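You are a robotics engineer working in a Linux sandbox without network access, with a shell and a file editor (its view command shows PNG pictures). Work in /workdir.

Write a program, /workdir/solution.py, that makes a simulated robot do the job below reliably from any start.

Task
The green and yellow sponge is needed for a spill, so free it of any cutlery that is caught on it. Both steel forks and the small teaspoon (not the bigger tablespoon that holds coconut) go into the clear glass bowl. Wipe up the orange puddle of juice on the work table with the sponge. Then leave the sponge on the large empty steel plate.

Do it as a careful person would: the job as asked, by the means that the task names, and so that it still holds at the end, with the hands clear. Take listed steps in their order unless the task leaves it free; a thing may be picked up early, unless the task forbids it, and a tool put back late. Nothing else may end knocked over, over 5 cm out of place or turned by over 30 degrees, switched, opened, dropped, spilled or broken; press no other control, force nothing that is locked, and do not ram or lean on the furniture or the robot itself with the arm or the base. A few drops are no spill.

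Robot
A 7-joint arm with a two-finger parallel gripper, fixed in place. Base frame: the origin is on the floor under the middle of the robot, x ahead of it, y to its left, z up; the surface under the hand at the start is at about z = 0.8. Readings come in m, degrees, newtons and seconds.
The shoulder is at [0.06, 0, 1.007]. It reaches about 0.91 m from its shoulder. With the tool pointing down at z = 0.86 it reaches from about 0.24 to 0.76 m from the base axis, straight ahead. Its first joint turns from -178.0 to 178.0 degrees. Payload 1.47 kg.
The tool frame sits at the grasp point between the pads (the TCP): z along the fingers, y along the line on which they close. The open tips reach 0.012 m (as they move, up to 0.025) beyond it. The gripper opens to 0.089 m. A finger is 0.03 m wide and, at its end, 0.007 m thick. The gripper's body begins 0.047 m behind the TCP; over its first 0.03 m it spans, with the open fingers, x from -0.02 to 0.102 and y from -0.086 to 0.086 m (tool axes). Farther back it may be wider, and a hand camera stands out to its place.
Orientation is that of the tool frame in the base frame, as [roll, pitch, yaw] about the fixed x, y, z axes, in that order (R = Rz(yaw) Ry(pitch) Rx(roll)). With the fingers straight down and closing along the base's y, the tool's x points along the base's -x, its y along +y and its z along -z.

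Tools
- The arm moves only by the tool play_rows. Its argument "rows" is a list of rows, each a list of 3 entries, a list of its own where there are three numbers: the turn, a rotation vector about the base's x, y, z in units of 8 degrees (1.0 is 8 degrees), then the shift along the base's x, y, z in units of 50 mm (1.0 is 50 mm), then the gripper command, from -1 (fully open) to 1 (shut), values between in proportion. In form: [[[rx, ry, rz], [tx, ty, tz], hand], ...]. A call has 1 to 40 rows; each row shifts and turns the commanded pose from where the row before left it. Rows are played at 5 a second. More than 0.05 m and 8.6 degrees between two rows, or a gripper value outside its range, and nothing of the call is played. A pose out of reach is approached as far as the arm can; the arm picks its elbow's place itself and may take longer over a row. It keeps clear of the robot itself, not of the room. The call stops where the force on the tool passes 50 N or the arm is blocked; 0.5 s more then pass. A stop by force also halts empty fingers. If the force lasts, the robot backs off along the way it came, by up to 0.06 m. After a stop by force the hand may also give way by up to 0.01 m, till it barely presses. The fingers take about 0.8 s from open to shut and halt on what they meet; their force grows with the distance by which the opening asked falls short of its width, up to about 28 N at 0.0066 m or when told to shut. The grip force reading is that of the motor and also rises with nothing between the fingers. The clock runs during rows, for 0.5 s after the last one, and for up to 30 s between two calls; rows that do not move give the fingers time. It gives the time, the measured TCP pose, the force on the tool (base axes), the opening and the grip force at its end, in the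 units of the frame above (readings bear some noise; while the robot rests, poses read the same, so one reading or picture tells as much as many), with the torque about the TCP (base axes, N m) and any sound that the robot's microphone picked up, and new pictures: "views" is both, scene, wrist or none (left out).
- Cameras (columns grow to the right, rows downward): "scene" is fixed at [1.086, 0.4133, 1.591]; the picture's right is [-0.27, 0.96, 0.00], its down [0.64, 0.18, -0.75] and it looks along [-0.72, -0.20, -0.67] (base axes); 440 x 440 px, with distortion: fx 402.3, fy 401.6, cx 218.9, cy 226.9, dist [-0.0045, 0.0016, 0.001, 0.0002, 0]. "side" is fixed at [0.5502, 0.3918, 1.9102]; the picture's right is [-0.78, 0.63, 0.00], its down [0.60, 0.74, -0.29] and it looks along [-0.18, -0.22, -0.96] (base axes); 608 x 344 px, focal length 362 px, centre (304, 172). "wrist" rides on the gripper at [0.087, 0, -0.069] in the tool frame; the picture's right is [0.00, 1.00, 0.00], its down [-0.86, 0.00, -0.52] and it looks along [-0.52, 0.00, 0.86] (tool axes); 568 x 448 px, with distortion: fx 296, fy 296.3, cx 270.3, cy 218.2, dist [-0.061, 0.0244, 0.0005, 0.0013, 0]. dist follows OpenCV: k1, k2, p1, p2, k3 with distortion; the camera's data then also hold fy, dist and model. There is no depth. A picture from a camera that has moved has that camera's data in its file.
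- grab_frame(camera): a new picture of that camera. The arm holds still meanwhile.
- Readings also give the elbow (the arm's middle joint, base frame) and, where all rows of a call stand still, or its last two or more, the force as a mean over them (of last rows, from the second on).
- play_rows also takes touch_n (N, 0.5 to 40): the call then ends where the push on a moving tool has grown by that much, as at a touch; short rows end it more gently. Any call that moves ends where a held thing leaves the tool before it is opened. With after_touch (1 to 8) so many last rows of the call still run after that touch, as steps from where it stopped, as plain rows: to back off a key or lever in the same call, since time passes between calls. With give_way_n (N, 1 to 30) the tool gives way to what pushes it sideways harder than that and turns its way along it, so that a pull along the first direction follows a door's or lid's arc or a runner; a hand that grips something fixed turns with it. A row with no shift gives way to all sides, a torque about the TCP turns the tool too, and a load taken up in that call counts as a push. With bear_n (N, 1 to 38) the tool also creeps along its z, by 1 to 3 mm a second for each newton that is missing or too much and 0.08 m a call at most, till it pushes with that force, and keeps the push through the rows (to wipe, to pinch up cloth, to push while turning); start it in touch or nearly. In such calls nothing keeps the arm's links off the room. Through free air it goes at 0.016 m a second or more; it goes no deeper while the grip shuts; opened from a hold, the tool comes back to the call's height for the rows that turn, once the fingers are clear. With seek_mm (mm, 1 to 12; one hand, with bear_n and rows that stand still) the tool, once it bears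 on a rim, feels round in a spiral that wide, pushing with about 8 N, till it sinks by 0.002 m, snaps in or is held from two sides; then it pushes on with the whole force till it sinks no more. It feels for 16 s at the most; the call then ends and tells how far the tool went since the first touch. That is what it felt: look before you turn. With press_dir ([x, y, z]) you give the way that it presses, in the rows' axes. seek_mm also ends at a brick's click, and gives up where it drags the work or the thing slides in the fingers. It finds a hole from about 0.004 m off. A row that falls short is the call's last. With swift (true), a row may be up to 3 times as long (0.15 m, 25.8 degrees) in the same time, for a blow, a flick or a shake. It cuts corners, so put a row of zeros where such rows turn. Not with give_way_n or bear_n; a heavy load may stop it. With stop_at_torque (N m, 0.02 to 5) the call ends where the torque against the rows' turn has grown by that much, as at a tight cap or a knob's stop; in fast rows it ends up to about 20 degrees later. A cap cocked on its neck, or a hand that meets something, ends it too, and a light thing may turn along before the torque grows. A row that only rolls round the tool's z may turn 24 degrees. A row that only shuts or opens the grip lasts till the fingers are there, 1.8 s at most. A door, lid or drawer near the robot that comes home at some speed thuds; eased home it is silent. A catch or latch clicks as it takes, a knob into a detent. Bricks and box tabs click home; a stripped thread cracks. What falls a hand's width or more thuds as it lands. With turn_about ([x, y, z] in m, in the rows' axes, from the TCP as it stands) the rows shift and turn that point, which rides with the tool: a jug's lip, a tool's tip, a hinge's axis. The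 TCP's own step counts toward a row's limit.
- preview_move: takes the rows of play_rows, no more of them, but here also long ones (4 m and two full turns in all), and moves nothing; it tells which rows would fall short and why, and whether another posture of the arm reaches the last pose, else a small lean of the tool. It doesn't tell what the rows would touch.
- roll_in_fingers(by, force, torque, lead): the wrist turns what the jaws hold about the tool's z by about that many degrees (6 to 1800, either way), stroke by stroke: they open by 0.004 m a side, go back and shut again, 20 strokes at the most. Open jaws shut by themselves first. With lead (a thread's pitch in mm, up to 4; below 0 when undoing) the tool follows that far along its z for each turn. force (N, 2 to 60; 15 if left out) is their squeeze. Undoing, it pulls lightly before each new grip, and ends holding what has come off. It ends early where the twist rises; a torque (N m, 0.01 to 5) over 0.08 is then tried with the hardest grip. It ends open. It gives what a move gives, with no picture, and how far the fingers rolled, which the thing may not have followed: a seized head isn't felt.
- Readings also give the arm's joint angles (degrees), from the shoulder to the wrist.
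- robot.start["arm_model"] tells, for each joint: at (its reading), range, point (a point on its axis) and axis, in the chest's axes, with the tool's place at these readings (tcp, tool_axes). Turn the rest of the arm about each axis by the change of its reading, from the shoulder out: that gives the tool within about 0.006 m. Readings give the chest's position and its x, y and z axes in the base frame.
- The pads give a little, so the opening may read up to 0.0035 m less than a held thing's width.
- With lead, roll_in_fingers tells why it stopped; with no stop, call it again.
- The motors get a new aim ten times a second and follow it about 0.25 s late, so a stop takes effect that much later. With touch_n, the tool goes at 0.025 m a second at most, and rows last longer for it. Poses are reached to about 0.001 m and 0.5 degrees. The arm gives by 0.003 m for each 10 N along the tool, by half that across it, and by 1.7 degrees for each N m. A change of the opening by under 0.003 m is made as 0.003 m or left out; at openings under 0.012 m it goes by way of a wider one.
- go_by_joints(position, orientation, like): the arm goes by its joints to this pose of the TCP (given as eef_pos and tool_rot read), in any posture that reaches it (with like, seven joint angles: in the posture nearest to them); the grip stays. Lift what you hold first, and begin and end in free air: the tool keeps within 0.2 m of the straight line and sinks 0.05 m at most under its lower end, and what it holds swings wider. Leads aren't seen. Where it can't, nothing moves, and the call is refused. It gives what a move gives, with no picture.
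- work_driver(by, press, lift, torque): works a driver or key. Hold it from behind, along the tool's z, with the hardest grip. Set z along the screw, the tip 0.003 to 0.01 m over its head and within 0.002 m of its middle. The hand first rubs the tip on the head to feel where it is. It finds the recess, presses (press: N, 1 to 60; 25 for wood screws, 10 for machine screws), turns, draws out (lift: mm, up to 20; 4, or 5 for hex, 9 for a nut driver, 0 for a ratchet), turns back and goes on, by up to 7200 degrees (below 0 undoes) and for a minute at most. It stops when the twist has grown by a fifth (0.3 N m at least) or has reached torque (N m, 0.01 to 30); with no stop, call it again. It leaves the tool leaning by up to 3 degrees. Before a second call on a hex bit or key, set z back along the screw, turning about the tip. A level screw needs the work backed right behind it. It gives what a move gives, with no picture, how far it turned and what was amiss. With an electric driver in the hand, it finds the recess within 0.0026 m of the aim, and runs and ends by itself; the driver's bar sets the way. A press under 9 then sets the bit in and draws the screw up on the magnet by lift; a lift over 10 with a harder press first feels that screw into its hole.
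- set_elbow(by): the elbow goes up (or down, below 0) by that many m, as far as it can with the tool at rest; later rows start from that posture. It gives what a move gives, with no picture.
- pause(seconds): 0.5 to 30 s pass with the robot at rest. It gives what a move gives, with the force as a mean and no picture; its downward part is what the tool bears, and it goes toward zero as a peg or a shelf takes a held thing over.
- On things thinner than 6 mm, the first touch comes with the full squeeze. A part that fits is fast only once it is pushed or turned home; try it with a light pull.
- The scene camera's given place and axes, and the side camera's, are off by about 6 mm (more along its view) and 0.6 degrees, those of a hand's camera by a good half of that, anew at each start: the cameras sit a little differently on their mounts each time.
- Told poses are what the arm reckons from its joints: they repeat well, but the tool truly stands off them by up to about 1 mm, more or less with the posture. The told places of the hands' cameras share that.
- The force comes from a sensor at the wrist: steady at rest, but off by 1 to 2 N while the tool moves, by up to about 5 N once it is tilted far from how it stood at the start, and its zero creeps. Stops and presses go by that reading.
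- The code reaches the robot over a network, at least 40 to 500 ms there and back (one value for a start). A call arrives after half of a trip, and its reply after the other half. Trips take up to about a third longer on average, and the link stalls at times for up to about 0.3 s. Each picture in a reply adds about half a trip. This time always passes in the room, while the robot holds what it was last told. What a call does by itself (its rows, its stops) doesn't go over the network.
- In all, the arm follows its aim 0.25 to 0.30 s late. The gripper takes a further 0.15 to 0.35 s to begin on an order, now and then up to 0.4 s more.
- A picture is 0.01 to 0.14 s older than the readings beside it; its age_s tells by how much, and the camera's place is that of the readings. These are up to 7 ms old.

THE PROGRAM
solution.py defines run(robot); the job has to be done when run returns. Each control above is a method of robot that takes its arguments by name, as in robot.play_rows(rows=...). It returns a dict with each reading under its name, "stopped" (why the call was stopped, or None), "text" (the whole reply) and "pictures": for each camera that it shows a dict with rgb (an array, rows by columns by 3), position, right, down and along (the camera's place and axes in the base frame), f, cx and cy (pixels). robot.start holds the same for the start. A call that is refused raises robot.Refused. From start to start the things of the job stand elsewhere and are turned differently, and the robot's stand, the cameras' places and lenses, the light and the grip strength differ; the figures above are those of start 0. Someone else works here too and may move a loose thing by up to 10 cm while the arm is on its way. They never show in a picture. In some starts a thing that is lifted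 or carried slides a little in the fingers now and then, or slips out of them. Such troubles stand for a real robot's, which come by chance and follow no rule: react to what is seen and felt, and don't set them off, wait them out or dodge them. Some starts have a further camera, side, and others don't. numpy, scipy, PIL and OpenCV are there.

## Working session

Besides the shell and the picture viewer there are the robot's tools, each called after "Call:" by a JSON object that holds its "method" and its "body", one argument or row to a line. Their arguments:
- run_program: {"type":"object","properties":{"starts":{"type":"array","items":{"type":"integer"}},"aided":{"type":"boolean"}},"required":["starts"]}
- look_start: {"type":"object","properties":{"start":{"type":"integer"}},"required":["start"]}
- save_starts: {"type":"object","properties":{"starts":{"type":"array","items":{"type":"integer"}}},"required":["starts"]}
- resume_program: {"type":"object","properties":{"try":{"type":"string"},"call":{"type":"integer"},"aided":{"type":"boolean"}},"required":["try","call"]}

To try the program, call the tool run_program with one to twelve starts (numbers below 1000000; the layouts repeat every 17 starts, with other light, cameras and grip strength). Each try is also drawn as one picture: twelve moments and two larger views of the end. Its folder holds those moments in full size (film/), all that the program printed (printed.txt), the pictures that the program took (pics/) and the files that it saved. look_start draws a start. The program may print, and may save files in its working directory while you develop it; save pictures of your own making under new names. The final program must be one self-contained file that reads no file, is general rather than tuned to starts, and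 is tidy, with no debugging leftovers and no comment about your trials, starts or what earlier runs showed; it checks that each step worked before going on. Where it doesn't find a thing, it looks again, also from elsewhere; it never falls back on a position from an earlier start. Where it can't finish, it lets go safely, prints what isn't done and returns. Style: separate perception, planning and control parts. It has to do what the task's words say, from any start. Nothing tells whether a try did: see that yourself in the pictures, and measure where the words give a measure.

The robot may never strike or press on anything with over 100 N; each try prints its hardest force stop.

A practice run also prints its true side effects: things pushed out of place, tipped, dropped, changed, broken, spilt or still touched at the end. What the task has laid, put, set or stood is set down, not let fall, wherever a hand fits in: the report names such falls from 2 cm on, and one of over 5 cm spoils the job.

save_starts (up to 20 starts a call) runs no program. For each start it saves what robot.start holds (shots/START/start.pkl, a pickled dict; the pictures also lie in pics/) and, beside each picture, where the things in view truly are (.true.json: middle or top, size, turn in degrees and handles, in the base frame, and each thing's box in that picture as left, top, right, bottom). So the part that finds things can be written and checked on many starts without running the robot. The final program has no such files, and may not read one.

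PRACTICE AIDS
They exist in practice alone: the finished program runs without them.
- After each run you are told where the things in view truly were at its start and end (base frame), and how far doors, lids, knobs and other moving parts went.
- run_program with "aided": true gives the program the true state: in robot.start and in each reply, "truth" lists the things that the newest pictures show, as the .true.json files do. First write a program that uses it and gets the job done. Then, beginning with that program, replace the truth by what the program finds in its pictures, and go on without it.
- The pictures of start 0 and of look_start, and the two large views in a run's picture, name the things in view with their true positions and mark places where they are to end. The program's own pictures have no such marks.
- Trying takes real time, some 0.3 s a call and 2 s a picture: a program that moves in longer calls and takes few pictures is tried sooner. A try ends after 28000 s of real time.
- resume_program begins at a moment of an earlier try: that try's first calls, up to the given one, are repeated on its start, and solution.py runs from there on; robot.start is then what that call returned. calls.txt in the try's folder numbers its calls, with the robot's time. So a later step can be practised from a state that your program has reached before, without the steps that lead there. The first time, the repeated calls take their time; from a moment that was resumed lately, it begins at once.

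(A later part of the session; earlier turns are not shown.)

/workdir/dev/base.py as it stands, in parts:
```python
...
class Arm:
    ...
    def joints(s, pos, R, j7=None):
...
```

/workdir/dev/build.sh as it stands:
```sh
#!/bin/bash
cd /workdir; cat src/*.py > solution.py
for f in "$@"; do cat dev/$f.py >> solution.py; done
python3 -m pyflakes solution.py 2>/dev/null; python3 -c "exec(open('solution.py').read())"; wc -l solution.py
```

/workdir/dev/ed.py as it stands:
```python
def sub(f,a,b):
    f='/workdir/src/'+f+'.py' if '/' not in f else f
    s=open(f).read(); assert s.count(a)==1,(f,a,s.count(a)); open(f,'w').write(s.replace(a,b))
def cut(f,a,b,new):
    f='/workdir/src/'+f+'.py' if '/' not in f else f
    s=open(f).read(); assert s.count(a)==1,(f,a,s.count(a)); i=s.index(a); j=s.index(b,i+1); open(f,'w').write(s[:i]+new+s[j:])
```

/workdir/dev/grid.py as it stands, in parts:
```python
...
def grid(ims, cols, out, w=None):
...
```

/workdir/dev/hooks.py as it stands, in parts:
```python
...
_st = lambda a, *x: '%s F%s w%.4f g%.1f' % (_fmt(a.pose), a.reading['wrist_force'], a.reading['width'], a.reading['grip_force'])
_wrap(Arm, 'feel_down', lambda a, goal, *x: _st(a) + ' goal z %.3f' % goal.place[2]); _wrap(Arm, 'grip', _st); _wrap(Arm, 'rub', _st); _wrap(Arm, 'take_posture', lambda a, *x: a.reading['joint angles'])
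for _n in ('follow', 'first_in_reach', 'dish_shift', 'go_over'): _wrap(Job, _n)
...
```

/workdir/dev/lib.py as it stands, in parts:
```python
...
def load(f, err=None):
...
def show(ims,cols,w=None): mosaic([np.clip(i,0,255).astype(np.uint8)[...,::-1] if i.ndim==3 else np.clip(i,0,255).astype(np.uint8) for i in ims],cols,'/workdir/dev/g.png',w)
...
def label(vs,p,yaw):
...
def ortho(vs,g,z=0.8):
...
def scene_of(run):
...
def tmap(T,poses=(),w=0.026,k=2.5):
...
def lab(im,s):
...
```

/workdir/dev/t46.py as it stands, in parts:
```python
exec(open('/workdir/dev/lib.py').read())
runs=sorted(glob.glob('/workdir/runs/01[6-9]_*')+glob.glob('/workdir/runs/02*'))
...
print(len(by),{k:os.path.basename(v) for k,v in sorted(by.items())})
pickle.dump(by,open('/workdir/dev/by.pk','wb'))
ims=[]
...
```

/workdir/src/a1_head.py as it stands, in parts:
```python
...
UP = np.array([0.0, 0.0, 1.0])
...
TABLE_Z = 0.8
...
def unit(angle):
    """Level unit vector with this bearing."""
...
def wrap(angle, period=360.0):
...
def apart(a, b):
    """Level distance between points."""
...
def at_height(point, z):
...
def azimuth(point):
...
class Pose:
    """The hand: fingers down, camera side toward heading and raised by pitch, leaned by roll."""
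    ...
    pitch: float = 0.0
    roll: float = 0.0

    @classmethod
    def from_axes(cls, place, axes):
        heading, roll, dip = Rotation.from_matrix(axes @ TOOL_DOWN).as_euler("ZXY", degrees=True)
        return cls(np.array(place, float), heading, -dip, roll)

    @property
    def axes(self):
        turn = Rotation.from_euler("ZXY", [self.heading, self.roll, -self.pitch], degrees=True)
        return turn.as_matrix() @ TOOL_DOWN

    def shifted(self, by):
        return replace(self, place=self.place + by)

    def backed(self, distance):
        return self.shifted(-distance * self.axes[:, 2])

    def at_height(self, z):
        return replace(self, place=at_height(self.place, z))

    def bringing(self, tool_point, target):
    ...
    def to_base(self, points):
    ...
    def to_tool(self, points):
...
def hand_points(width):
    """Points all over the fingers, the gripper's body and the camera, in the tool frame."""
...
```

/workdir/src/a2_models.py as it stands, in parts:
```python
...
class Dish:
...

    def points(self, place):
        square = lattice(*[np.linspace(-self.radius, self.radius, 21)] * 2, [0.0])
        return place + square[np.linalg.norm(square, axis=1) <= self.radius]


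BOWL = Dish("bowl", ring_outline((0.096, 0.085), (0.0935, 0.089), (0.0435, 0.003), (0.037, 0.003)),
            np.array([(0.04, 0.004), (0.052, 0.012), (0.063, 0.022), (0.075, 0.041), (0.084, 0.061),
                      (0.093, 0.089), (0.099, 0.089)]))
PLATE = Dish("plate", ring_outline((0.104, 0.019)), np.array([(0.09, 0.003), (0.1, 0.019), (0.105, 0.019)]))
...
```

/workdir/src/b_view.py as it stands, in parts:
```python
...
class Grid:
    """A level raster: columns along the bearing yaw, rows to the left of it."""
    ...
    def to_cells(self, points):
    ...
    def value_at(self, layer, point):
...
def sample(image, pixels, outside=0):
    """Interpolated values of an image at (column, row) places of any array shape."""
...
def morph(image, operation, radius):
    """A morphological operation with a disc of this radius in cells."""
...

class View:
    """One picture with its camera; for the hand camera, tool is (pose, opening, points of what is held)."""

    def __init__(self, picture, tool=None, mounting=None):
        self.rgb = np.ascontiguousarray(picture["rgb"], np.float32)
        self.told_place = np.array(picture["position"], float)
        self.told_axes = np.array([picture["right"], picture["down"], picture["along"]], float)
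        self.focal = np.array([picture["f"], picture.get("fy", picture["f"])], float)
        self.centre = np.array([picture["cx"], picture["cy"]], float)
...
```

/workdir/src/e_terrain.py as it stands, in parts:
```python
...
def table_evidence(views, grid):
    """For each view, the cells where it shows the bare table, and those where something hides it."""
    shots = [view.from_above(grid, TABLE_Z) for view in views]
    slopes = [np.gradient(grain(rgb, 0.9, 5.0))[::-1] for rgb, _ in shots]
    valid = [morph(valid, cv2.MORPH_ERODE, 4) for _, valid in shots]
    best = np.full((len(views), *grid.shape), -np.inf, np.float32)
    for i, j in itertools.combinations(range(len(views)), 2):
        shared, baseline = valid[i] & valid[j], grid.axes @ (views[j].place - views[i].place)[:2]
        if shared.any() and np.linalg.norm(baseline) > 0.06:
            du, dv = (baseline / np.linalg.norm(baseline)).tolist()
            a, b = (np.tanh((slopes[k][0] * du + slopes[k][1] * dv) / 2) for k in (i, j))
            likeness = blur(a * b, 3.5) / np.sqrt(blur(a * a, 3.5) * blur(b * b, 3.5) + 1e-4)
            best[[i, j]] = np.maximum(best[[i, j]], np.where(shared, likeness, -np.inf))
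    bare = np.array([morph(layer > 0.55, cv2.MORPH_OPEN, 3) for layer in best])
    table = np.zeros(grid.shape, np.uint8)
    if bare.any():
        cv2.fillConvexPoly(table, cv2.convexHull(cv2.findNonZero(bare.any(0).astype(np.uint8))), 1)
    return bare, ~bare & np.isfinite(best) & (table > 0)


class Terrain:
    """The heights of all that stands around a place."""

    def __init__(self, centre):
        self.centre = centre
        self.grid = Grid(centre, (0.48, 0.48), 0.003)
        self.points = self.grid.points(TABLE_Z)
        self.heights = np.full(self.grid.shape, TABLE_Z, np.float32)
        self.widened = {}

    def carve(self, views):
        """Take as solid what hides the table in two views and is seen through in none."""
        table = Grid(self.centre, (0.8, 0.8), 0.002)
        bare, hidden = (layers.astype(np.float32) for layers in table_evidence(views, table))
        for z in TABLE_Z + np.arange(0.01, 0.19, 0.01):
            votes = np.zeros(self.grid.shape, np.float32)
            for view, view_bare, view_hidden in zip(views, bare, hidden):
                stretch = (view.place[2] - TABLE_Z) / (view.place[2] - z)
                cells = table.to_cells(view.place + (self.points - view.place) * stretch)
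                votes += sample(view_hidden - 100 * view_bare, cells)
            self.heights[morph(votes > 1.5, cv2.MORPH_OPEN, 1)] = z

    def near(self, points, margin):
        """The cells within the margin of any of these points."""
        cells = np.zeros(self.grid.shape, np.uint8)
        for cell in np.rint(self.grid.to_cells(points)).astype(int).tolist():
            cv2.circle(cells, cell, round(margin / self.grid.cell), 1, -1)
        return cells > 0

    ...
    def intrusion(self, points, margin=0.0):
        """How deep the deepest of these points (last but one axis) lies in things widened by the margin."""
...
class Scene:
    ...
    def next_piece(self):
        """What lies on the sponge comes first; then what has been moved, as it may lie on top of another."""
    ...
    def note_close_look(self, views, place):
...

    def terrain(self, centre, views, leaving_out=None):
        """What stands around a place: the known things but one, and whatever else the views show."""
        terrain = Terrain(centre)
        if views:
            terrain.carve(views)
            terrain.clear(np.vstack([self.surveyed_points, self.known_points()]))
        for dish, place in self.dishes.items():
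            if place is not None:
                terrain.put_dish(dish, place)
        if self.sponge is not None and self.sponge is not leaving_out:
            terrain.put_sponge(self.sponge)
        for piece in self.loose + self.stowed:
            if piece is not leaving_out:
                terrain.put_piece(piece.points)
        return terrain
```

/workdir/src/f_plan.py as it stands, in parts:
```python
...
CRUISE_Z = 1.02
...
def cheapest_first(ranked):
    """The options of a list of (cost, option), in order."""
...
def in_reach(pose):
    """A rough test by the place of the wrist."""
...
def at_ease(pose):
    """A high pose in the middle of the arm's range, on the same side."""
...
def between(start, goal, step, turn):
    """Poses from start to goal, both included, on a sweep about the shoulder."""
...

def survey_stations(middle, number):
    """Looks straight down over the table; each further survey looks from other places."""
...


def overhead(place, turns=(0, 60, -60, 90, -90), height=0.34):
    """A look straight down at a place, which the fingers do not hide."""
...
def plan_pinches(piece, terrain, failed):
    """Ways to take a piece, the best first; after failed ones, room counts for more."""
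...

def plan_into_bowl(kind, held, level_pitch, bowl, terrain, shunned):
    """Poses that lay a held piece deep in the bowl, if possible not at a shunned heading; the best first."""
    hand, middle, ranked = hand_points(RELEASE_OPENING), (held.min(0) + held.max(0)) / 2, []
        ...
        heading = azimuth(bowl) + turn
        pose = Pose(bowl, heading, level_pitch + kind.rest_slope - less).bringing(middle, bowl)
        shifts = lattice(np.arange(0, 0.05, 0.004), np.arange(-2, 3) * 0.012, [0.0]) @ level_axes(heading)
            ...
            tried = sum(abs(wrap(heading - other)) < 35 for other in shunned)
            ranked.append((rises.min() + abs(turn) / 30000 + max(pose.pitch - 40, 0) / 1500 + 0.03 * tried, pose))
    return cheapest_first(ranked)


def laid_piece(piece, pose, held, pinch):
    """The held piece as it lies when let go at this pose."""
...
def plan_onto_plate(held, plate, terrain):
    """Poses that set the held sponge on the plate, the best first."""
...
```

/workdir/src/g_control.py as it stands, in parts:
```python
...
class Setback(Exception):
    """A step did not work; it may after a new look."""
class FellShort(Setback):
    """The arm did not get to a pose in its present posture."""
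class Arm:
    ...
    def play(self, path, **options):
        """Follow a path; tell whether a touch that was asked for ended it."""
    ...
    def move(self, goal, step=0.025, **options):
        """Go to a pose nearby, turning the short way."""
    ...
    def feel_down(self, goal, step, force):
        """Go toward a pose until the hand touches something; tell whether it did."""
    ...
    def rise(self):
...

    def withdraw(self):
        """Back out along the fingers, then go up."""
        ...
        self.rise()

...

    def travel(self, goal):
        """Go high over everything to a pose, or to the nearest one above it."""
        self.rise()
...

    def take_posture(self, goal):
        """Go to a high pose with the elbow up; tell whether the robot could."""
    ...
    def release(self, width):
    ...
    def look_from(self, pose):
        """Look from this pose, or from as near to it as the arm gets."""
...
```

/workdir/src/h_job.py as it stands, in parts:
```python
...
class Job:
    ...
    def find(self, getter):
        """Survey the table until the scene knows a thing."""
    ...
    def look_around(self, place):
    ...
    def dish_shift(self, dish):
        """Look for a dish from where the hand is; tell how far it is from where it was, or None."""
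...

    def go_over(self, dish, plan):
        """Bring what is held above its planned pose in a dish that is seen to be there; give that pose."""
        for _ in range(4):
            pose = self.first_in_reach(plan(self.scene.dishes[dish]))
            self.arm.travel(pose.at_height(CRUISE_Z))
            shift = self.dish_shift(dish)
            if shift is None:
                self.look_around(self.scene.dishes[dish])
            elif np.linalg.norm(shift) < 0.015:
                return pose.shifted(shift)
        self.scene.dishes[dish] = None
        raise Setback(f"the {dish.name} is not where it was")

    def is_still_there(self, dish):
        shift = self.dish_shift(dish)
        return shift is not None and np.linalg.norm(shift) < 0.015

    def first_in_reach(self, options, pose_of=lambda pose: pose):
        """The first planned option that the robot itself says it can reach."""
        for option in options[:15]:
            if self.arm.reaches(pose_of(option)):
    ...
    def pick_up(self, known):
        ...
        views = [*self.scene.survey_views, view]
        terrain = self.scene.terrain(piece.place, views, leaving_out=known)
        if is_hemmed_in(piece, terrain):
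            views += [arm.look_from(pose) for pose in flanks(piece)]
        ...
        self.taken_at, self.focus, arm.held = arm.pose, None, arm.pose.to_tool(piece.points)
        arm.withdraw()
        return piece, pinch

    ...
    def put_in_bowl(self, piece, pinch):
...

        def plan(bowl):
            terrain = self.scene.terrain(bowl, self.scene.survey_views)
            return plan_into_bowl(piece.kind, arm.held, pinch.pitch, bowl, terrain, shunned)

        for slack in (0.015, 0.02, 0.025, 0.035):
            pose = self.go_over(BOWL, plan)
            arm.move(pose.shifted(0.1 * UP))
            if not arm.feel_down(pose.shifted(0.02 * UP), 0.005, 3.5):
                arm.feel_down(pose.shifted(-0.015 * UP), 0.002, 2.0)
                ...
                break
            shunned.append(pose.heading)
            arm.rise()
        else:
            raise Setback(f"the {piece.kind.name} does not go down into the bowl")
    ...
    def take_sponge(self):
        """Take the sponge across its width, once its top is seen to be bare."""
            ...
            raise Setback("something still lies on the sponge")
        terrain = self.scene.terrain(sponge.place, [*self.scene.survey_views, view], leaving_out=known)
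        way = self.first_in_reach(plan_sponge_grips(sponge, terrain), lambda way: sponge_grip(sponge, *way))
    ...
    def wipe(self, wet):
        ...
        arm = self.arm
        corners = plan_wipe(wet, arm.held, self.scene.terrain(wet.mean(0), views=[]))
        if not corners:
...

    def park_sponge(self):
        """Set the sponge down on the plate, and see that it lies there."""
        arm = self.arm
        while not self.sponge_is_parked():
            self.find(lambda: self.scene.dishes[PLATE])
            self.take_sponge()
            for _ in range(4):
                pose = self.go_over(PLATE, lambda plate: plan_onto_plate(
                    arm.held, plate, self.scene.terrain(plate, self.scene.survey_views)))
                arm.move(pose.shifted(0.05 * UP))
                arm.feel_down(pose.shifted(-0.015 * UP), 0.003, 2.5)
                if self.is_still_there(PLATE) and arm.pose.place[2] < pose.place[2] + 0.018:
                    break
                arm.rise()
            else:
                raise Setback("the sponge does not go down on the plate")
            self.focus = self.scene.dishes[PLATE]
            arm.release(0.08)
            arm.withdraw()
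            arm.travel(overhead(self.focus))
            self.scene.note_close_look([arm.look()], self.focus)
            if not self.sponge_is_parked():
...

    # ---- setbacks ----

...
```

View /workdir/dev/g.png

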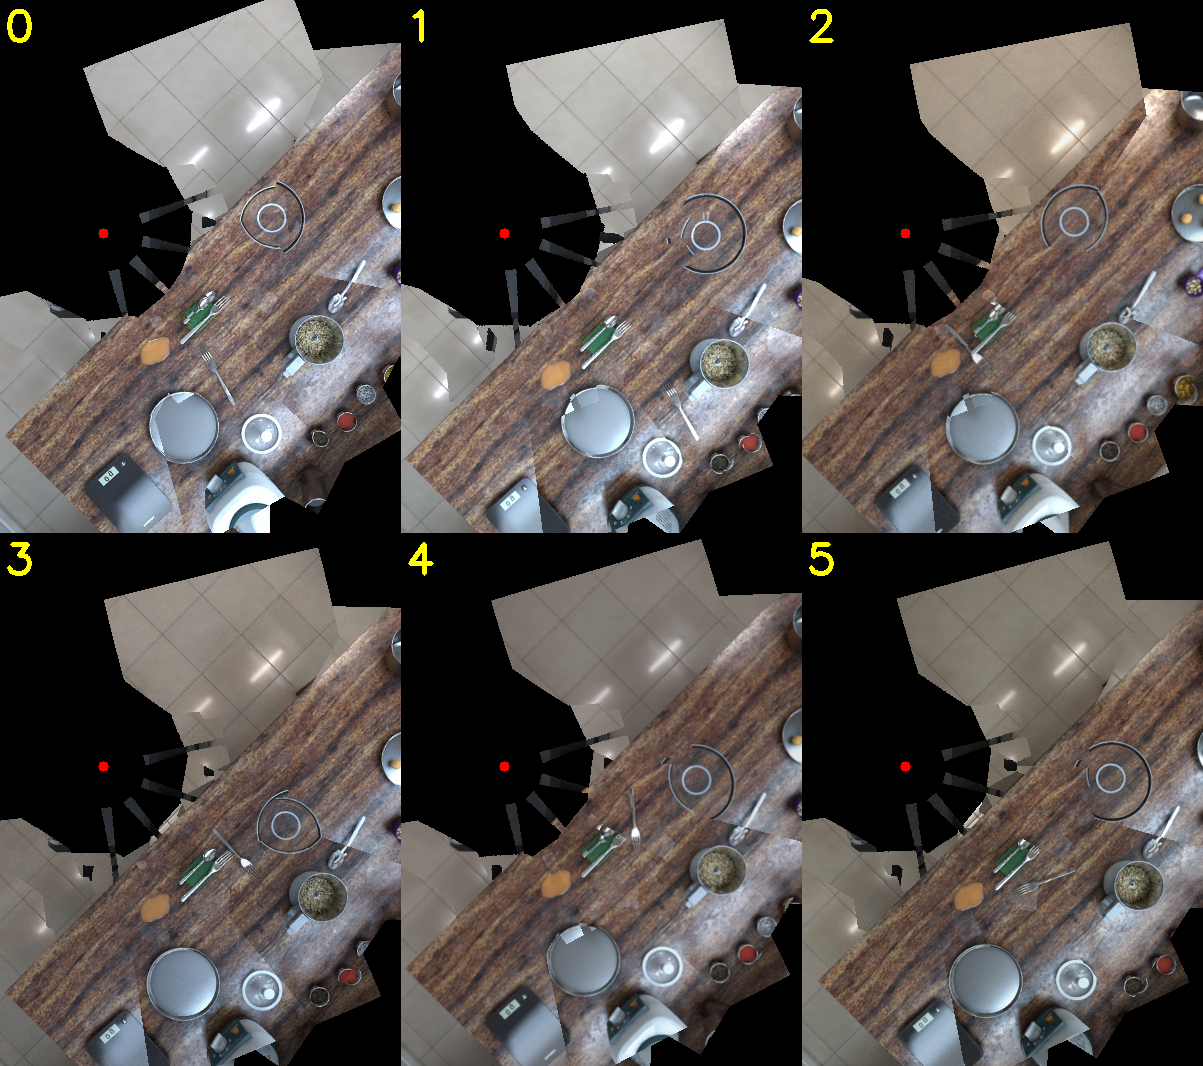

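```bash
cd /workdir && cp -r src dev/src_v2 && cat > /tmp/e.py <<'E'
exec(open('/workdir/dev/ed.py').read())
# terrain
sub('e_terrain','''    """For each view, the cells where it shows the bare table, and those where something hides it."""''',
'''    """The table's cells; and for each view, those where it shows the bare table and those where it is hidden."""''')
sub('e_terrain','''    return bare, ~bare & np.isfinite(best) & (table > 0)''','''    return table, bare, ~bare & np.isfinite(best) & (table > 0)''')
cut('e_terrain','class Terrain:','        for z in TABLE_Z + np.arange','''class Terrain:
    """The heights of all that stands around some places, and how far inside the table's edge each cell is."""

    def __init__(self, places):
        self.centre = (np.min(places, 0) + np.max(places, 0)) / 2
        self.size = np.ptp(places, axis=0)[:2] + 0.48
        self.grid = Grid(self.centre, self.size, 0.003)
        self.points = self.grid.points(TABLE_Z)
        self.heights = np.full(self.grid.shape, TABLE_Z, np.float32)
        self.inland = np.zeros(self.grid.shape, np.float32)
        self.widened = {}

    def carve(self, views):
        """Take as solid what hides the table in two views and is seen through in none."""
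        table = Grid(self.centre, self.size + 0.32, 0.002)
        top, bare, hidden = table_evidence(views, table)
        self.inland = table.cell * sample(cv2.distanceTransform(top, cv2.DIST_L2, 5), table.to_cells(self.points))
''')
sub('e_terrain','''                votes += sample(view_hidden - 100 * view_bare, cells)''','''                votes += sample(view_hidden - np.float32(100) * view_bare, cells)''')
sub('e_terrain','''    def terrain(self, centre, views, leaving_out=None):
        """What stands around a place: the known things but one, and whatever else the views show."""
        terrain = Terrain(centre)''','''    def terrain(self, places, views, leaving_out=None):
        """What stands around some places: the known things but one, and whatever else the views show."""
        terrain = Terrain(places)''')
# planning
sub('f_plan','''def survey_stations(middle, number):''','''def skimming(path, body, terrain, dish, place):
    """A path set as low as safely clears all things, and the dish even if it has been moved a little."""
    points = np.array([pose.to_base(body) for pose in path])
    floor = TABLE_Z + np.maximum(dish.height * (apart(points, place) < dish.radius + 0.1), 0.035)
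    rises = np.maximum(terrain.intrusion(points, 0.03), (floor - points[..., 2]).max(1)) + 0.02
    heights = np.array([pose.place[2] for pose in path]) + rises
    steps = np.abs(np.subtract.outer(*[np.arange(len(path))] * 2))
    return [pose.at_height(z) for pose, z in zip(path, (heights - 0.015 * steps).max(1))]


def hazard(path, terrain):
    """A cost for what may come of a slip on this path: a long fall, off the table or among other things."""
    places = np.array([pose.place for pose in path])
    brink = np.maximum(1 - terrain.grid.value_at(terrain.inland, places) / 0.18, 0)
    cluttered = terrain.intrusion((places * (1, 1, 0) + (TABLE_Z + 0.02) * UP)[:, None], 0.06) > 0
    return (0.03 + 0.3 * (places[:, 2] - TABLE_Z) + 0.6 * brink ** 2 + 0.15 * cluttered).sum()


def plan_carry(start, goal, body, terrain, dish, place):
    """A low way well inside the table's edge to above a pose in a dish, where the hand tilts; [] if there is none."""
    level = replace(goal, pitch=start.pitch, roll=start.roll)
    sweep, ranked = between(start, level, 0.015, 7.0), []
    for bulge in np.arange(-2, 6) * min(0.03, 0.1 * apart(start.place, goal.place)):
        bends = bulge * np.sin(np.linspace(0, np.pi, len(sweep))) ** 0.6
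        path = [pose.shifted(bend * unit(azimuth(pose.place))) for pose, bend in zip(sweep, bends)]
        path = skimming(path + between(level, goal, 0.015, 7.0)[1:], body, terrain, dish, place)
        if all(in_reach(pose) for pose in path):
            ranked.append((hazard(path, terrain), path))
    return next(iter(cheapest_first(ranked)), [])


def survey_stations(middle, number):''')
sub('a2_models','''    def points(self, place):
        square''','''    @property
    def height(self):
        return self.face[-1, 1]

    def points(self, place):
        square''')
sub('f_plan','''def plan_into_bowl(kind, held, level_pitch, bowl, terrain, shunned):
    """Poses that lay a held piece deep in the bowl, if possible not at a shunned heading; the best first."""''',
'''def plan_into_bowl(kind, held, taken_at, bowl, terrain, shunned):
    """Poses that lay a held piece deep in the bowl, if possible not at a shunned heading; the best first."""''')
sub('f_plan','''Pose(bowl, heading, level_pitch + kind.rest_slope - less)''','''Pose(bowl, heading, taken_at.pitch + kind.rest_slope - less)''')
sub('f_plan','''            ranked.append((rises.min() + abs(turn) / 30000 + max(pose.pitch - 40, 0) / 1500 + 0.03 * tried, pose))''',
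'''            twist = abs(turn) / 30000 + max(abs(heading - taken_at.heading) - 200, 0) / 5000
            ranked.append((rises.min() + twist + max(pose.pitch - 40, 0) / 1500 + 0.03 * tried, pose))''')
# control
cut('g_control','    def withdraw(self):','    def travel(self','''    def back_out(self):
        """Back away a little along the fingers."""
        if self.pose.place[2] < CRUISE_Z - 0.05:
            self.move(self.pose.backed(0.04), 0.012)

    def withdraw(self):
        self.back_out()
        self.rise()

    def glide(self, stops):
        """Go through these poses; tell whether the arm got to the last without its elbow swinging out."""
        with contextlib.suppress(FellShort):
            self.play(self.path(stops, 0.04 if self.held is None else 0.025))
            return abs(self.reading["joint angles"][2]) < 30
        return False

    def fly(self, stops):
        """Go through high poses; if the arm cannot, go to the last by the joints."""
        goal = stops[-1]
        if not (self.glide(stops) or self.take_posture(goal)
                or self.take_posture(at_ease(self.pose)) and self.take_posture(goal)):
            raise FellShort("the arm finds no way to a pose")

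''')
sub('g_control','''    @property
    def is_gripping(self):''','''    @property
    def body(self):
        """Points all over the hand and what it holds, in the tool frame."""
        return np.vstack([hand_points(self.reading["width"]), self.held])

    @property
    def is_gripping(self):''')
# job
cut('h_job','    def go_over(self, dish, plan):','    def is_still_there','''    def go_over(self, dish, plan):
        """Carry what is held to above its planned pose in a dish that is seen to be there; give that pose."""
        arm, scene = self.arm, self.scene
        for _ in range(4):
            place = scene.dishes[dish]
            terrain = scene.terrain([arm.pose.place, place], scene.survey_views)
            pose = self.first_in_reach(plan(place, terrain))
            path = plan_carry(arm.pose, pose, arm.body, terrain, dish, place)
            shift = self.dish_shift(dish) if path and arm.glide(path) else None
            if shift is None:
                arm.travel(pose.at_height(CRUISE_Z))
                shift = self.dish_shift(dish)
            if shift is None:
                self.look_around(place)
            elif np.linalg.norm(shift) < 0.015:
                return pose.shifted(shift)
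        scene.dishes[dish] = None
        raise Setback(f"the {dish.name} is not where it was")

''')
sub('h_job','''        terrain = self.scene.terrain(piece.place, views, leaving_out=known)
        if is_hemmed''','''        terrain = self.scene.terrain([piece.place], views, leaving_out=known)
        if is_hemmed''')
sub('h_job','''            terrain = self.scene.terrain(piece.place, views, leaving_out=known)''','''            terrain = self.scene.terrain([piece.place], views, leaving_out=known)''')
sub('h_job','''        arm.withdraw()
        return piece, pinch''','''        arm.back_out()
        return piece, pinch''')
sub('h_job','''        def plan(bowl):
            terrain = self.scene.terrain(bowl, self.scene.survey_views)
            return plan_into_bowl(piece.kind, arm.held, pinch.pitch, bowl, terrain, shunned)
''','''        def plan(bowl, terrain):
            return plan_into_bowl(piece.kind, arm.held, self.taken_at, bowl, terrain, shunned)
''')
sub('h_job','''            arm.move(pose.shifted(0.1 * UP))
''','''            arm.move(pose.at_height(min(arm.pose.place[2], pose.place[2] + 0.1)))
''')
sub('h_job','''self.scene.terrain(sponge.place, [''','''self.scene.terrain([sponge.place], [''')
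sub('h_job','''self.scene.terrain(wet.mean(0), views=[])''','''self.scene.terrain([wet.mean(0)], views=[])''')
cut('h_job','    def park_sponge(self):','    # ---- setbacks','''    def park_sponge(self):
        """Set the sponge down on the plate, and see that it lies there."""
        arm, scene = self.arm, self.scene
        self.find(lambda: scene.dishes[PLATE])
        self.take_sponge()
        for _ in range(4):
            pose = self.go_over(PLATE, lambda plate, terrain: plan_onto_plate(arm.held, plate, terrain))
            arm.move(pose.shifted(0.05 * UP))
            arm.feel_down(pose.shifted(-0.015 * UP), 0.003, 2.5)
            if self.is_still_there(PLATE) and arm.pose.place[2] < pose.place[2] + 0.018:
                break
        else:
            raise Setback("the sponge does not go down on the plate")
        self.focus = scene.dishes[PLATE]
        arm.release(0.08)
        arm.withdraw()
        scene.note_close_look([arm.look_from(overhead(self.focus))], self.focus)
        if scene.sponge is None or apart(scene.sponge.points, scene.dishes[PLATE]).max() > PLATE.radius:
            raise Setback("the sponge is not seen on the plate")

''')
sub('h_job','''            shunned.append(pose.heading)
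            arm.rise()
''','''            shunned.append(pose.heading)
''')
E
python3 /tmp/e.py && dev/build.sh
cat > dev/t47.py <<'E'
exec(open('/workdir/dev/lib.py').read())
by=pickle.load(open('/workdir/dev/by.pk','rb'))
ims=[]
for k in map(int,sys.argv[1:]):
    r=by[k]; S=scene_of(r); bowl=S.dishes[BOWL]; S.first_seen=list(S.loose)
    g=Grid((0.42,0.22),(0.9,0.9),0.0025); im=ortho(S.survey_views,g)
    for n,col in zip(range(3),[(255,0,0),(0,255,0),(0,120,255)]):
        if not S.loose: break
        p=S.next_piece(); pinch=plan_pinches(p,S.terrain([p.place],S.survey_views,p),[])[0]
        pose=pinch.pose(p); pose=replace(pose,heading=azimuth(pose.place)+wrap(pose.heading-azimuth(pose.place))); held=pose.to_tool(p.points); S.loose.remove(p)
        t0=time.process_time(); T=S.terrain([pose.place,bowl],S.survey_views); t1=time.process_time()
        goal=plan_into_bowl(p.kind,held,pose,bowl,T,[o.yaw+pinch.turn for o in S.stowed])[0]; t2=time.process_time()
        path=plan_carry(pose.backed(0.04),goal,np.vstack([hand_points(0.005),held]),T,BOWL,bowl); t3=time.process_time()
        P=np.array([q.place for q in path]).reshape(-1,3)
        print(k,p.kind.name,'h %.0f->%.0f'%(pose.heading,goal.heading),'n',len(path),'t %.1f %.1f %.1f'%(t1-t0,t2-t1,t3-t2),'goal z %.3f'%goal.place[2],'z',(P[::4,2]*100-80).round().astype(int).tolist(),'end %.3f'%P[-1,2] if path else '','inl',(T.grid.value_at(T.inland,P[::6])*100).round().astype(int).tolist() if path else '')
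        for c in g.to_cells(P): cv2.circle(im,tuple(c.round().astype(int)),2,col,-1)
        S.stowed.append(laid_piece(p,goal,held,pinch))
        if n==0: H=sample(T.heights,T.grid.to_cells(g.points(0.8)),0.8)
    im[H>0.83]=im[H>0.83]*0.6+np.array([100,0,100])
    ims.append(lab(im,str(k)))
show(ims,3)
E
python3 dev/t47.py 0 1 2 3 4 5 6 7 8
```

```text
1752 solution.py
0 fork h 135->15 n 36 t 0.8 0.1 0.0 goal z 0.867 z [8, 10, 16, 22, 22, 16, 13, 13, 15] end 0.969 inl [21, 27, 29, 28, 24, 17]
0 teaspoon h 136->-65 n 32 t 0.7 0.1 0.0 goal z 0.862 z [8, 13, 19, 22, 19, 13, 15, 13] end 0.943 inl [17, 29, 32, 30, 23, 12]
0 fork h 61->-105 n 43 t 1.0 0.1 0.0 goal z 0.878 z [15, 9, 11, 15, 12, 13, 13, 13, 13, 13, 15] end 0.959 inl [35, 32, 30, 27, 23, 18, 13, 12]
1 fork h 135->1 n 43 t 0.9 0.1 0.0 goal z 0.868 z [8, 8, 10, 16, 22, 22, 22, 21, 19, 13, 15] end 0.969 inl [23, 28, 31, 32, 32, 30, 26, 25]
1 teaspoon h 137->81 n 37 t 0.8 0.1 0.0 goal z 0.862 z [8, 8, 8, 14, 16, 16, 15, 13, 13, 14] end 0.943 inl [17, 26, 30, 31, 29, 25, 19]
1 fork h 61->41 n 43 t 0.7 0.1 0.0 goal z 0.889 z [23, 23, 23, 23, 23, 23, 23, 23, 20, 17, 14] end 0.955 inl [22, 26, 30, 33, 29, 25, 22, 21]
2 fork h 135->16 n 39 t 0.7 0.1 0.0 goal z 0.868 z [15, 10, 16, 22, 22, 21, 15, 13, 13, 15] end 0.969 inl [20, 26, 29, 29, 26, 21, 16]
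2 teaspoon h 136->-64 n 35 t 0.7 0.1 0.0 goal z 0.861 z [15, 15, 21, 22, 18, 14, 13, 14, 13] end 0.943 inl [17, 27, 30, 29, 24, 16]
2 fork h 226->116 n 43 t 0.9 0.1 0.0 goal z 0.880 z [23, 18, 17, 22, 22, 16, 13, 13, 13, 13, 15] end 0.959 inl [18, 24, 28, 29, 28, 24, 18, 14]
3 fork h 135->-62 n 35 t 0.6 0.1 0.0 goal z 0.868 z [14, 13, 18, 22, 23, 23, 21, 15, 15] end 0.969 inl [25, 33, 36, 34, 34, 27]
3 teaspoon h 135->18 n 25 t 0.6 0.1 0.0 goal z 0.861 z [14, 13, 16, 22, 22, 22, 18] end 0.978 inl [20, 31, 35, 35, 30]
3 fork h -134->58 n 33 t 0.5 0.1 0.0 goal z 0.878 z [23, 22, 18, 14, 19, 22, 22, 22, 19] end 0.993 inl [21, 26, 29, 30, 30, 28]
4 fork h 135->-16 n 37 t 0.7 0.1 0.0 goal z 0.868 z [8, 9, 15, 21, 22, 21, 22, 16, 14, 17] end 0.969 inl [20, 23, 26, 27, 28, 26, 26]
4 teaspoon h 137->64 n 29 t 0.7 0.1 0.0 goal z 0.861 z [8, 8, 9, 13, 13, 13, 15, 14] end 0.943 inl [17, 18, 20, 22, 24]
4 fork h -95->-116 n 22 t 0.6 0.1 0.0 goal z 0.877 z [22, 22, 22, 18, 13, 15] end 0.959 inl [17, 17, 19, 23]
5 fork h 135->23 n 37 t 0.8 0.1 0.0 goal z 0.868 z [8, 8, 12, 18, 22, 22, 23, 22, 18, 17] end 0.969 inl [25, 31, 34, 35, 31, 29, 29]
5 teaspoon h 136->-57 n 34 t 0.8 0.1 0.0 goal z 0.861 z [8, 8, 8, 8, 13, 16, 16, 16, 14] end 0.943 inl [22, 25, 28, 29, 30, 29]
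5 fork h -21->-97 n 33 t 0.8 0.1 0.0 goal z 0.878 z [8, 9, 13, 13, 13, 16, 14, 15, 16] end 0.959 inl [32, 32, 31, 31, 30, 29]
6 fork h 135->27 n 38 t 0.8 0.1 0.0 goal z 0.868 z [22, 16, 10, 13, 13, 18, 23, 21, 21, 16] end 0.969 inl [21, 24, 26, 28, 28, 27, 26]
6 teaspoon h 135->-33 n 33 t 0.8 0.1 0.0 goal z 0.863 z [13, 8, 8, 8, 14, 14, 14, 14, 14] end 0.945 inl [23, 24, 24, 24, 23, 22]
6 fork h 133->-73 n 35 t 0.5 0.1 0.0 goal z 0.880 z [23, 23, 23, 23, 23, 17, 14, 14, 15] end 0.963 inl [30, 30, 27, 24, 23, 23]
7 fork h 90->-90 n 43 t 0.6 0.1 0.0 goal z 0.868 z [8, 10, 16, 22, 22, 22, 22, 22, 21, 15, 15] end 0.969 inl [22, 29, 33, 34, 34, 31, 26, 25]
7 teaspoon h 91->-10 n 35 t 0.5 0.0 0.0 goal z 0.861 z [13, 8, 13, 19, 22, 21, 19, 15, 13] end 0.943 inl [18, 28, 33, 35, 33, 29]
7 fork h 20->30 n 41 t 0.7 0.0 0.0 goal z 0.878 z [15, 9, 11, 17, 22, 22, 22, 23, 22, 16, 16] end 0.959 inl [39, 36, 34, 33, 31, 28, 26]
8 fork h 90->-109 n 35 t 0.5 0.1 0.0 goal z 0.867 z [22, 16, 18, 22, 21, 15, 15, 21, 20] end 0.983 inl [22, 32, 35, 33, 26, 17]
8 teaspoon h 91->-29 n 24 t 0.5 0.1 0.0 goal z 0.861 z [22, 16, 18, 22, 19, 13] end 0.943 inl [18, 32, 34, 27]
8 fork h -20->11 n 42 t 0.8 0.1 0.0 goal z 0.878 z [22, 23, 22, 22, 22, 22, 21, 16, 15, 13, 15] end 0.959 inl [29, 37, 39, 33, 28, 23, 19]
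```

View /workdir/dev/g.png

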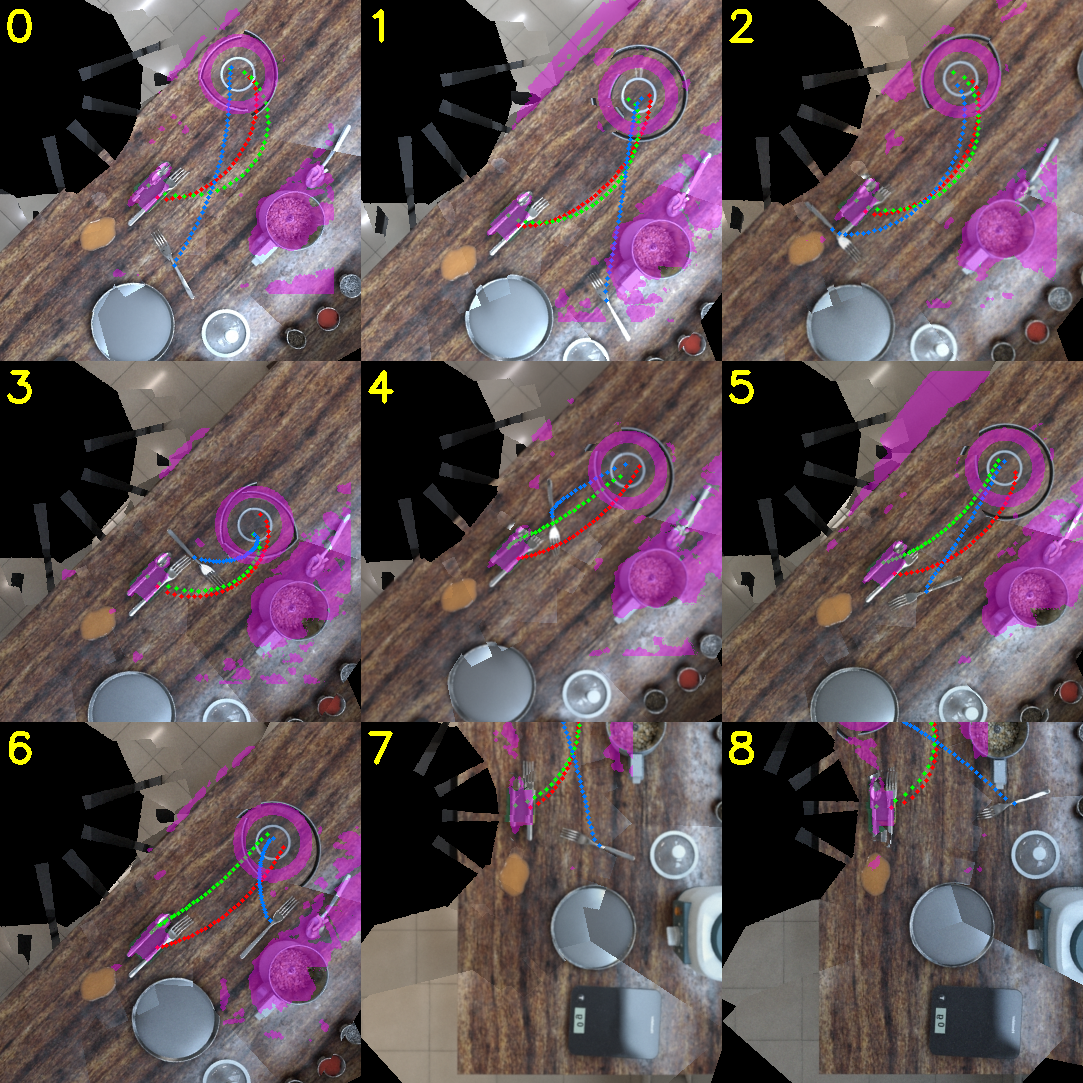

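```bash
cd /workdir && cat > dev/t48.py <<'E'
exec(open('/workdir/dev/lib.py').read())
by=pickle.load(open('/workdir/dev/by.pk','rb'))
ims=[]
for k in map(int,sys.argv[1:]):
    r=by[k]; S=scene_of(r); bowl=S.dishes[BOWL]
    T=S.terrain([S.sponge.place,bowl,S.dishes[PLATE]],S.survey_views)
    im=tmap(T,k=1.3); o=cv2.resize(ortho(S.survey_views,T.grid),im.shape[1::-1])
    im=np.where(cv2.resize((T.heights>0.805).astype(np.uint8),im.shape[1::-1])[...,None]>0,im,o*0.7)
    c=np.zeros((430,400,3),np.float32); c[:im.shape[0],:im.shape[1]]=im[:430,:400]
    ims.append(lab(c,str(k)))
show(ims,3)
E
python3 dev/t48.py 0 1 2 3 5 8
```

```text
(no output)
```

View /workdir/dev/g.png

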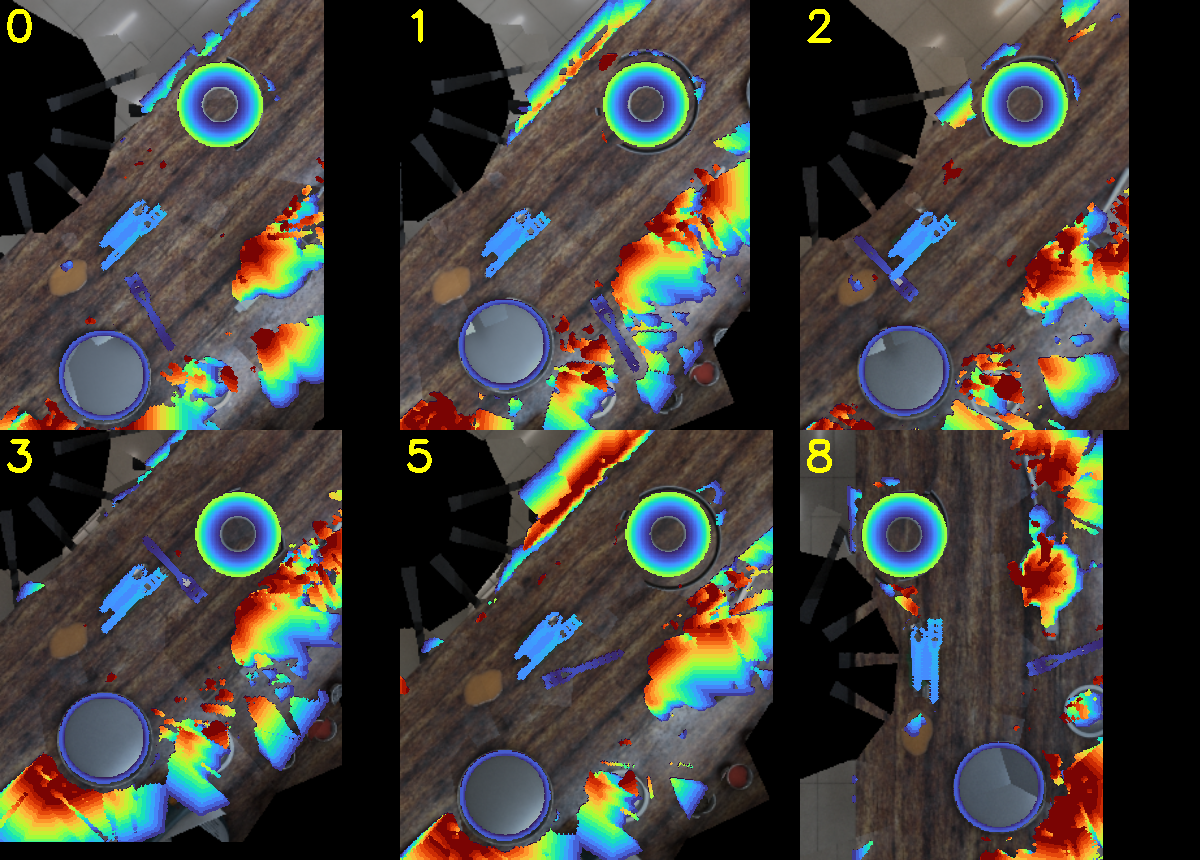

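```bash
cd /workdir && cat > /tmp/e.py <<'E'
exec(open('/workdir/dev/ed.py').read())
sub('e_terrain','''    """The table's cells; and for each view, those where it shows the bare table and those where it is hidden."""''',
'''    """For each view, the cells where it shows the bare table, and those where something hides it."""''')
cut('e_terrain','''    table = np.zeros(grid.shape, np.uint8)''','''

class Terrain''','''    return bare, ~bare & np.isfinite(best) & hull(bare.any(0))
''')
sub('b_view','''class View:''','''def hull(cells):
    """The convex hull of the marked cells."""
    filled = np.zeros(cells.shape, np.uint8)
    if cells.any():
        cv2.fillConvexPoly(filled, cv2.convexHull(cv2.findNonZero(cells.astype(np.uint8))), 1)
    return filled > 0


class View:''')
cut('e_terrain','''    def carve(self, views):''','''    def near(self''','''    def carve(self, views):
        """Take as solid what hides the table in two views, is seen through in none and does not float."""
        table = Grid(self.centre, self.size + 0.32, 0.002)
        bare, hidden = table_evidence(views, table)
        inland = table.cell * ndimage.distance_transform_edt(hull(morph(bare.any(0), cv2.MORPH_OPEN, 10)))
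        self.inland = table.value_at(inland, self.points)
        levels, solid = TABLE_Z + np.arange(0.01, 0.19, 0.01), []
        for z in levels:
            votes = sum(table.value_at(vote, view.place + (self.points - view.place) * view.stretch(z))
                        for view, vote in zip(views, hidden - np.float32(100) * bare))
            solid.append(morph(votes > 1.5, cv2.MORPH_OPEN, 1))
        lumps, _ = ndimage.label(solid, np.ones((3, 3, 3)))
        for z, standing in zip(levels, np.isin(lumps, np.unique(lumps[:2])) & solid):
            self.heights[standing] = z

''')
sub('e_terrain','''            votes = sum(table.value_at(vote, view.place + (self.points - view.place) * view.stretch(z))
                        for view, vote in zip(views, hidden - np.float32(100) * bare))
''','''            votes = np.zeros(self.grid.shape, np.float32)
            for view, vote in zip(views, verdicts):
                stretch = (view.place[2] - TABLE_Z) / (view.place[2] - z)
                votes += sample(vote, table.to_cells(view.place + (self.points - view.place) * stretch))
''')
sub('e_terrain','''        levels, solid = TABLE_Z + np.arange(0.01, 0.19, 0.01), []
''','''        levels, verdicts, solid = TABLE_Z + np.arange(0.01, 0.19, 0.01), hidden - np.float32(100) * bare, []
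''')
sub('f_plan','terrain.intrusion(points, 0.03)','terrain.intrusion(points, 0.018)')
E
python3 /tmp/e.py && dev/build.sh && sed -i 's/g=Grid((0.42,0.22),(0.9,0.9),0.0025)/g=Grid((S.sponge.place+bowl)\/2+0.08*unit(azimuth(bowl)+20),(0.8,0.8),0.0022)/' dev/t47.py && python3 dev/t47.py 0 1 2 3 4 5 6 7 8
```

```text
1761 solution.py
0 fork h 135->15 n 36 t 0.8 0.1 0.0 goal z 0.867 z [8, 8, 13, 19, 22, 16, 13, 13, 15] end 0.969 inl [20, 28, 30, 28, 23, 14]
0 teaspoon h 136->-65 n 32 t 0.7 0.1 0.0 goal z 0.862 z [8, 12, 18, 21, 15, 13, 15, 13] end 0.943 inl [16, 28, 31, 28, 20, 10]
0 fork h 61->-105 n 43 t 0.8 0.1 0.0 goal z 0.878 z [8, 8, 8, 8, 9, 13, 13, 13, 13, 13, 15] end 0.959 inl [34, 32, 29, 26, 21, 16, 11, 10]
1 fork h 135->1 n 43 t 0.8 0.1 0.0 goal z 0.868 z [8, 8, 9, 15, 21, 21, 22, 21, 16, 13, 15] end 0.969 inl [21, 26, 29, 30, 29, 27, 23, 22]
1 teaspoon h 137->81 n 37 t 0.9 0.1 0.0 goal z 0.862 z [8, 8, 8, 8, 13, 14, 13, 13, 13, 14] end 0.943 inl [18, 26, 30, 31, 29, 24, 19]
1 fork h 61->-99 n 0 t 0.8 0.1 0.0 goal z 0.882 z []  inl 
2 fork h 135->16 n 39 t 0.7 0.1 0.0 goal z 0.868 z [8, 8, 13, 19, 22, 22, 16, 13, 13, 15] end 0.969 inl [20, 29, 32, 31, 28, 21, 16]
2 teaspoon h 136->-64 n 35 t 0.8 0.1 0.0 goal z 0.861 z [8, 8, 11, 15, 15, 13, 13, 13, 13] end 0.943 inl [17, 27, 30, 29, 24, 16]
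2 fork h 226->116 n 43 t 0.9 0.1 0.0 goal z 0.880 z [8, 8, 12, 18, 22, 17, 12, 13, 13, 13, 15] end 0.959 inl [17, 26, 30, 32, 30, 25, 18, 14]
3 fork h 135->-62 n 35 t 0.6 0.1 0.0 goal z 0.868 z [12, 13, 17, 22, 22, 22, 18, 13, 15] end 0.969 inl [21, 30, 34, 32, 29, 26]
3 teaspoon h 135->18 n 25 t 0.6 0.1 0.0 goal z 0.861 z [9, 13, 15, 21, 22, 22, 16] end 0.963 inl [17, 28, 33, 31, 29]
3 fork h -134->58 n 33 t 0.5 0.1 0.0 goal z 0.884 z [13, 13, 13, 13, 13, 13, 16, 22, 19] end 0.989 inl [20, 20, 21, 23, 26, 29]
4 fork h 135->-16 n 37 t 0.7 0.1 0.0 goal z 0.868 z [8, 9, 13, 19, 22, 18, 13, 13, 14, 17] end 0.969 inl [20, 28, 32, 32, 27, 25, 26]
4 teaspoon h 137->64 n 29 t 0.7 0.1 0.0 goal z 0.861 z [8, 9, 13, 13, 15, 14, 13, 14] end 0.943 inl [17, 27, 32, 31, 28]
4 fork h -95->-116 n 22 t 0.5 0.1 0.0 goal z 0.877 z [13, 13, 13, 13, 13, 15] end 0.959 inl [17, 16, 19, 23]
5 fork h 135->23 n 37 t 0.8 0.1 0.0 goal z 0.868 z [8, 8, 13, 19, 22, 22, 21, 15, 14, 17] end 0.969 inl [20, 27, 30, 27, 25, 23, 23]
5 teaspoon h 136->-57 n 34 t 0.7 0.1 0.0 goal z 0.861 z [8, 8, 8, 8, 13, 13, 13, 13, 14] end 0.943 inl [16, 19, 21, 21, 21, 19]
5 fork h -21->-97 n 33 t 0.7 0.1 0.0 goal z 0.878 z [8, 9, 13, 13, 13, 13, 13, 13, 16] end 0.959 inl [29, 27, 25, 23, 21, 19]
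6 fork h 135->27 n 38 t 0.8 0.1 0.0 goal z 0.868 z [8, 8, 12, 18, 22, 21, 17, 13, 13, 16] end 0.969 inl [21, 28, 32, 33, 29, 27, 26]
6 teaspoon h 136->-53 n 34 t 0.7 0.1 0.0 goal z 0.861 z [8, 8, 9, 15, 14, 13, 13, 13, 14] end 0.943 inl [17, 26, 30, 31, 29, 23]
6 fork h 133->-13 n 25 t 0.5 0.1 0.0 goal z 0.890 z [14, 14, 14, 14, 14, 14, 16] end 0.956 inl [30, 28, 24, 22, 22]
7 fork h 90->-90 n 43 t 0.6 0.1 0.0 goal z 0.868 z [8, 8, 8, 8, 12, 13, 13, 13, 13, 13, 15] end 0.969 inl [20, 23, 26, 27, 27, 26, 23, 22]
7 teaspoon h 91->-10 n 35 t 0.6 0.1 0.0 goal z 0.861 z [8, 8, 12, 18, 21, 15, 13, 13, 13] end 0.943 inl [17, 26, 31, 33, 31, 26]
7 fork h 20->30 n 41 t 0.8 0.1 0.0 goal z 0.878 z [8, 8, 8, 13, 19, 22, 19, 13, 13, 13, 16] end 0.959 inl [35, 34, 33, 31, 29, 26, 23]
8 fork h 90->-109 n 35 t 0.5 0.1 0.0 goal z 0.867 z [9, 13, 18, 22, 21, 15, 13, 13, 15] end 0.969 inl [20, 29, 31, 29, 22, 12]
8 teaspoon h 91->-29 n 24 t 0.5 0.1 0.0 goal z 0.861 z [8, 13, 13, 13, 13, 13] end 0.943 inl [16, 29, 29, 23]
8 fork h -20->11 n 42 t 1.0 0.1 0.0 goal z 0.878 z [21, 19, 20, 22, 22, 22, 18, 13, 13, 13, 15] end 0.959 inl [27, 37, 36, 30, 24, 19, 15]
```

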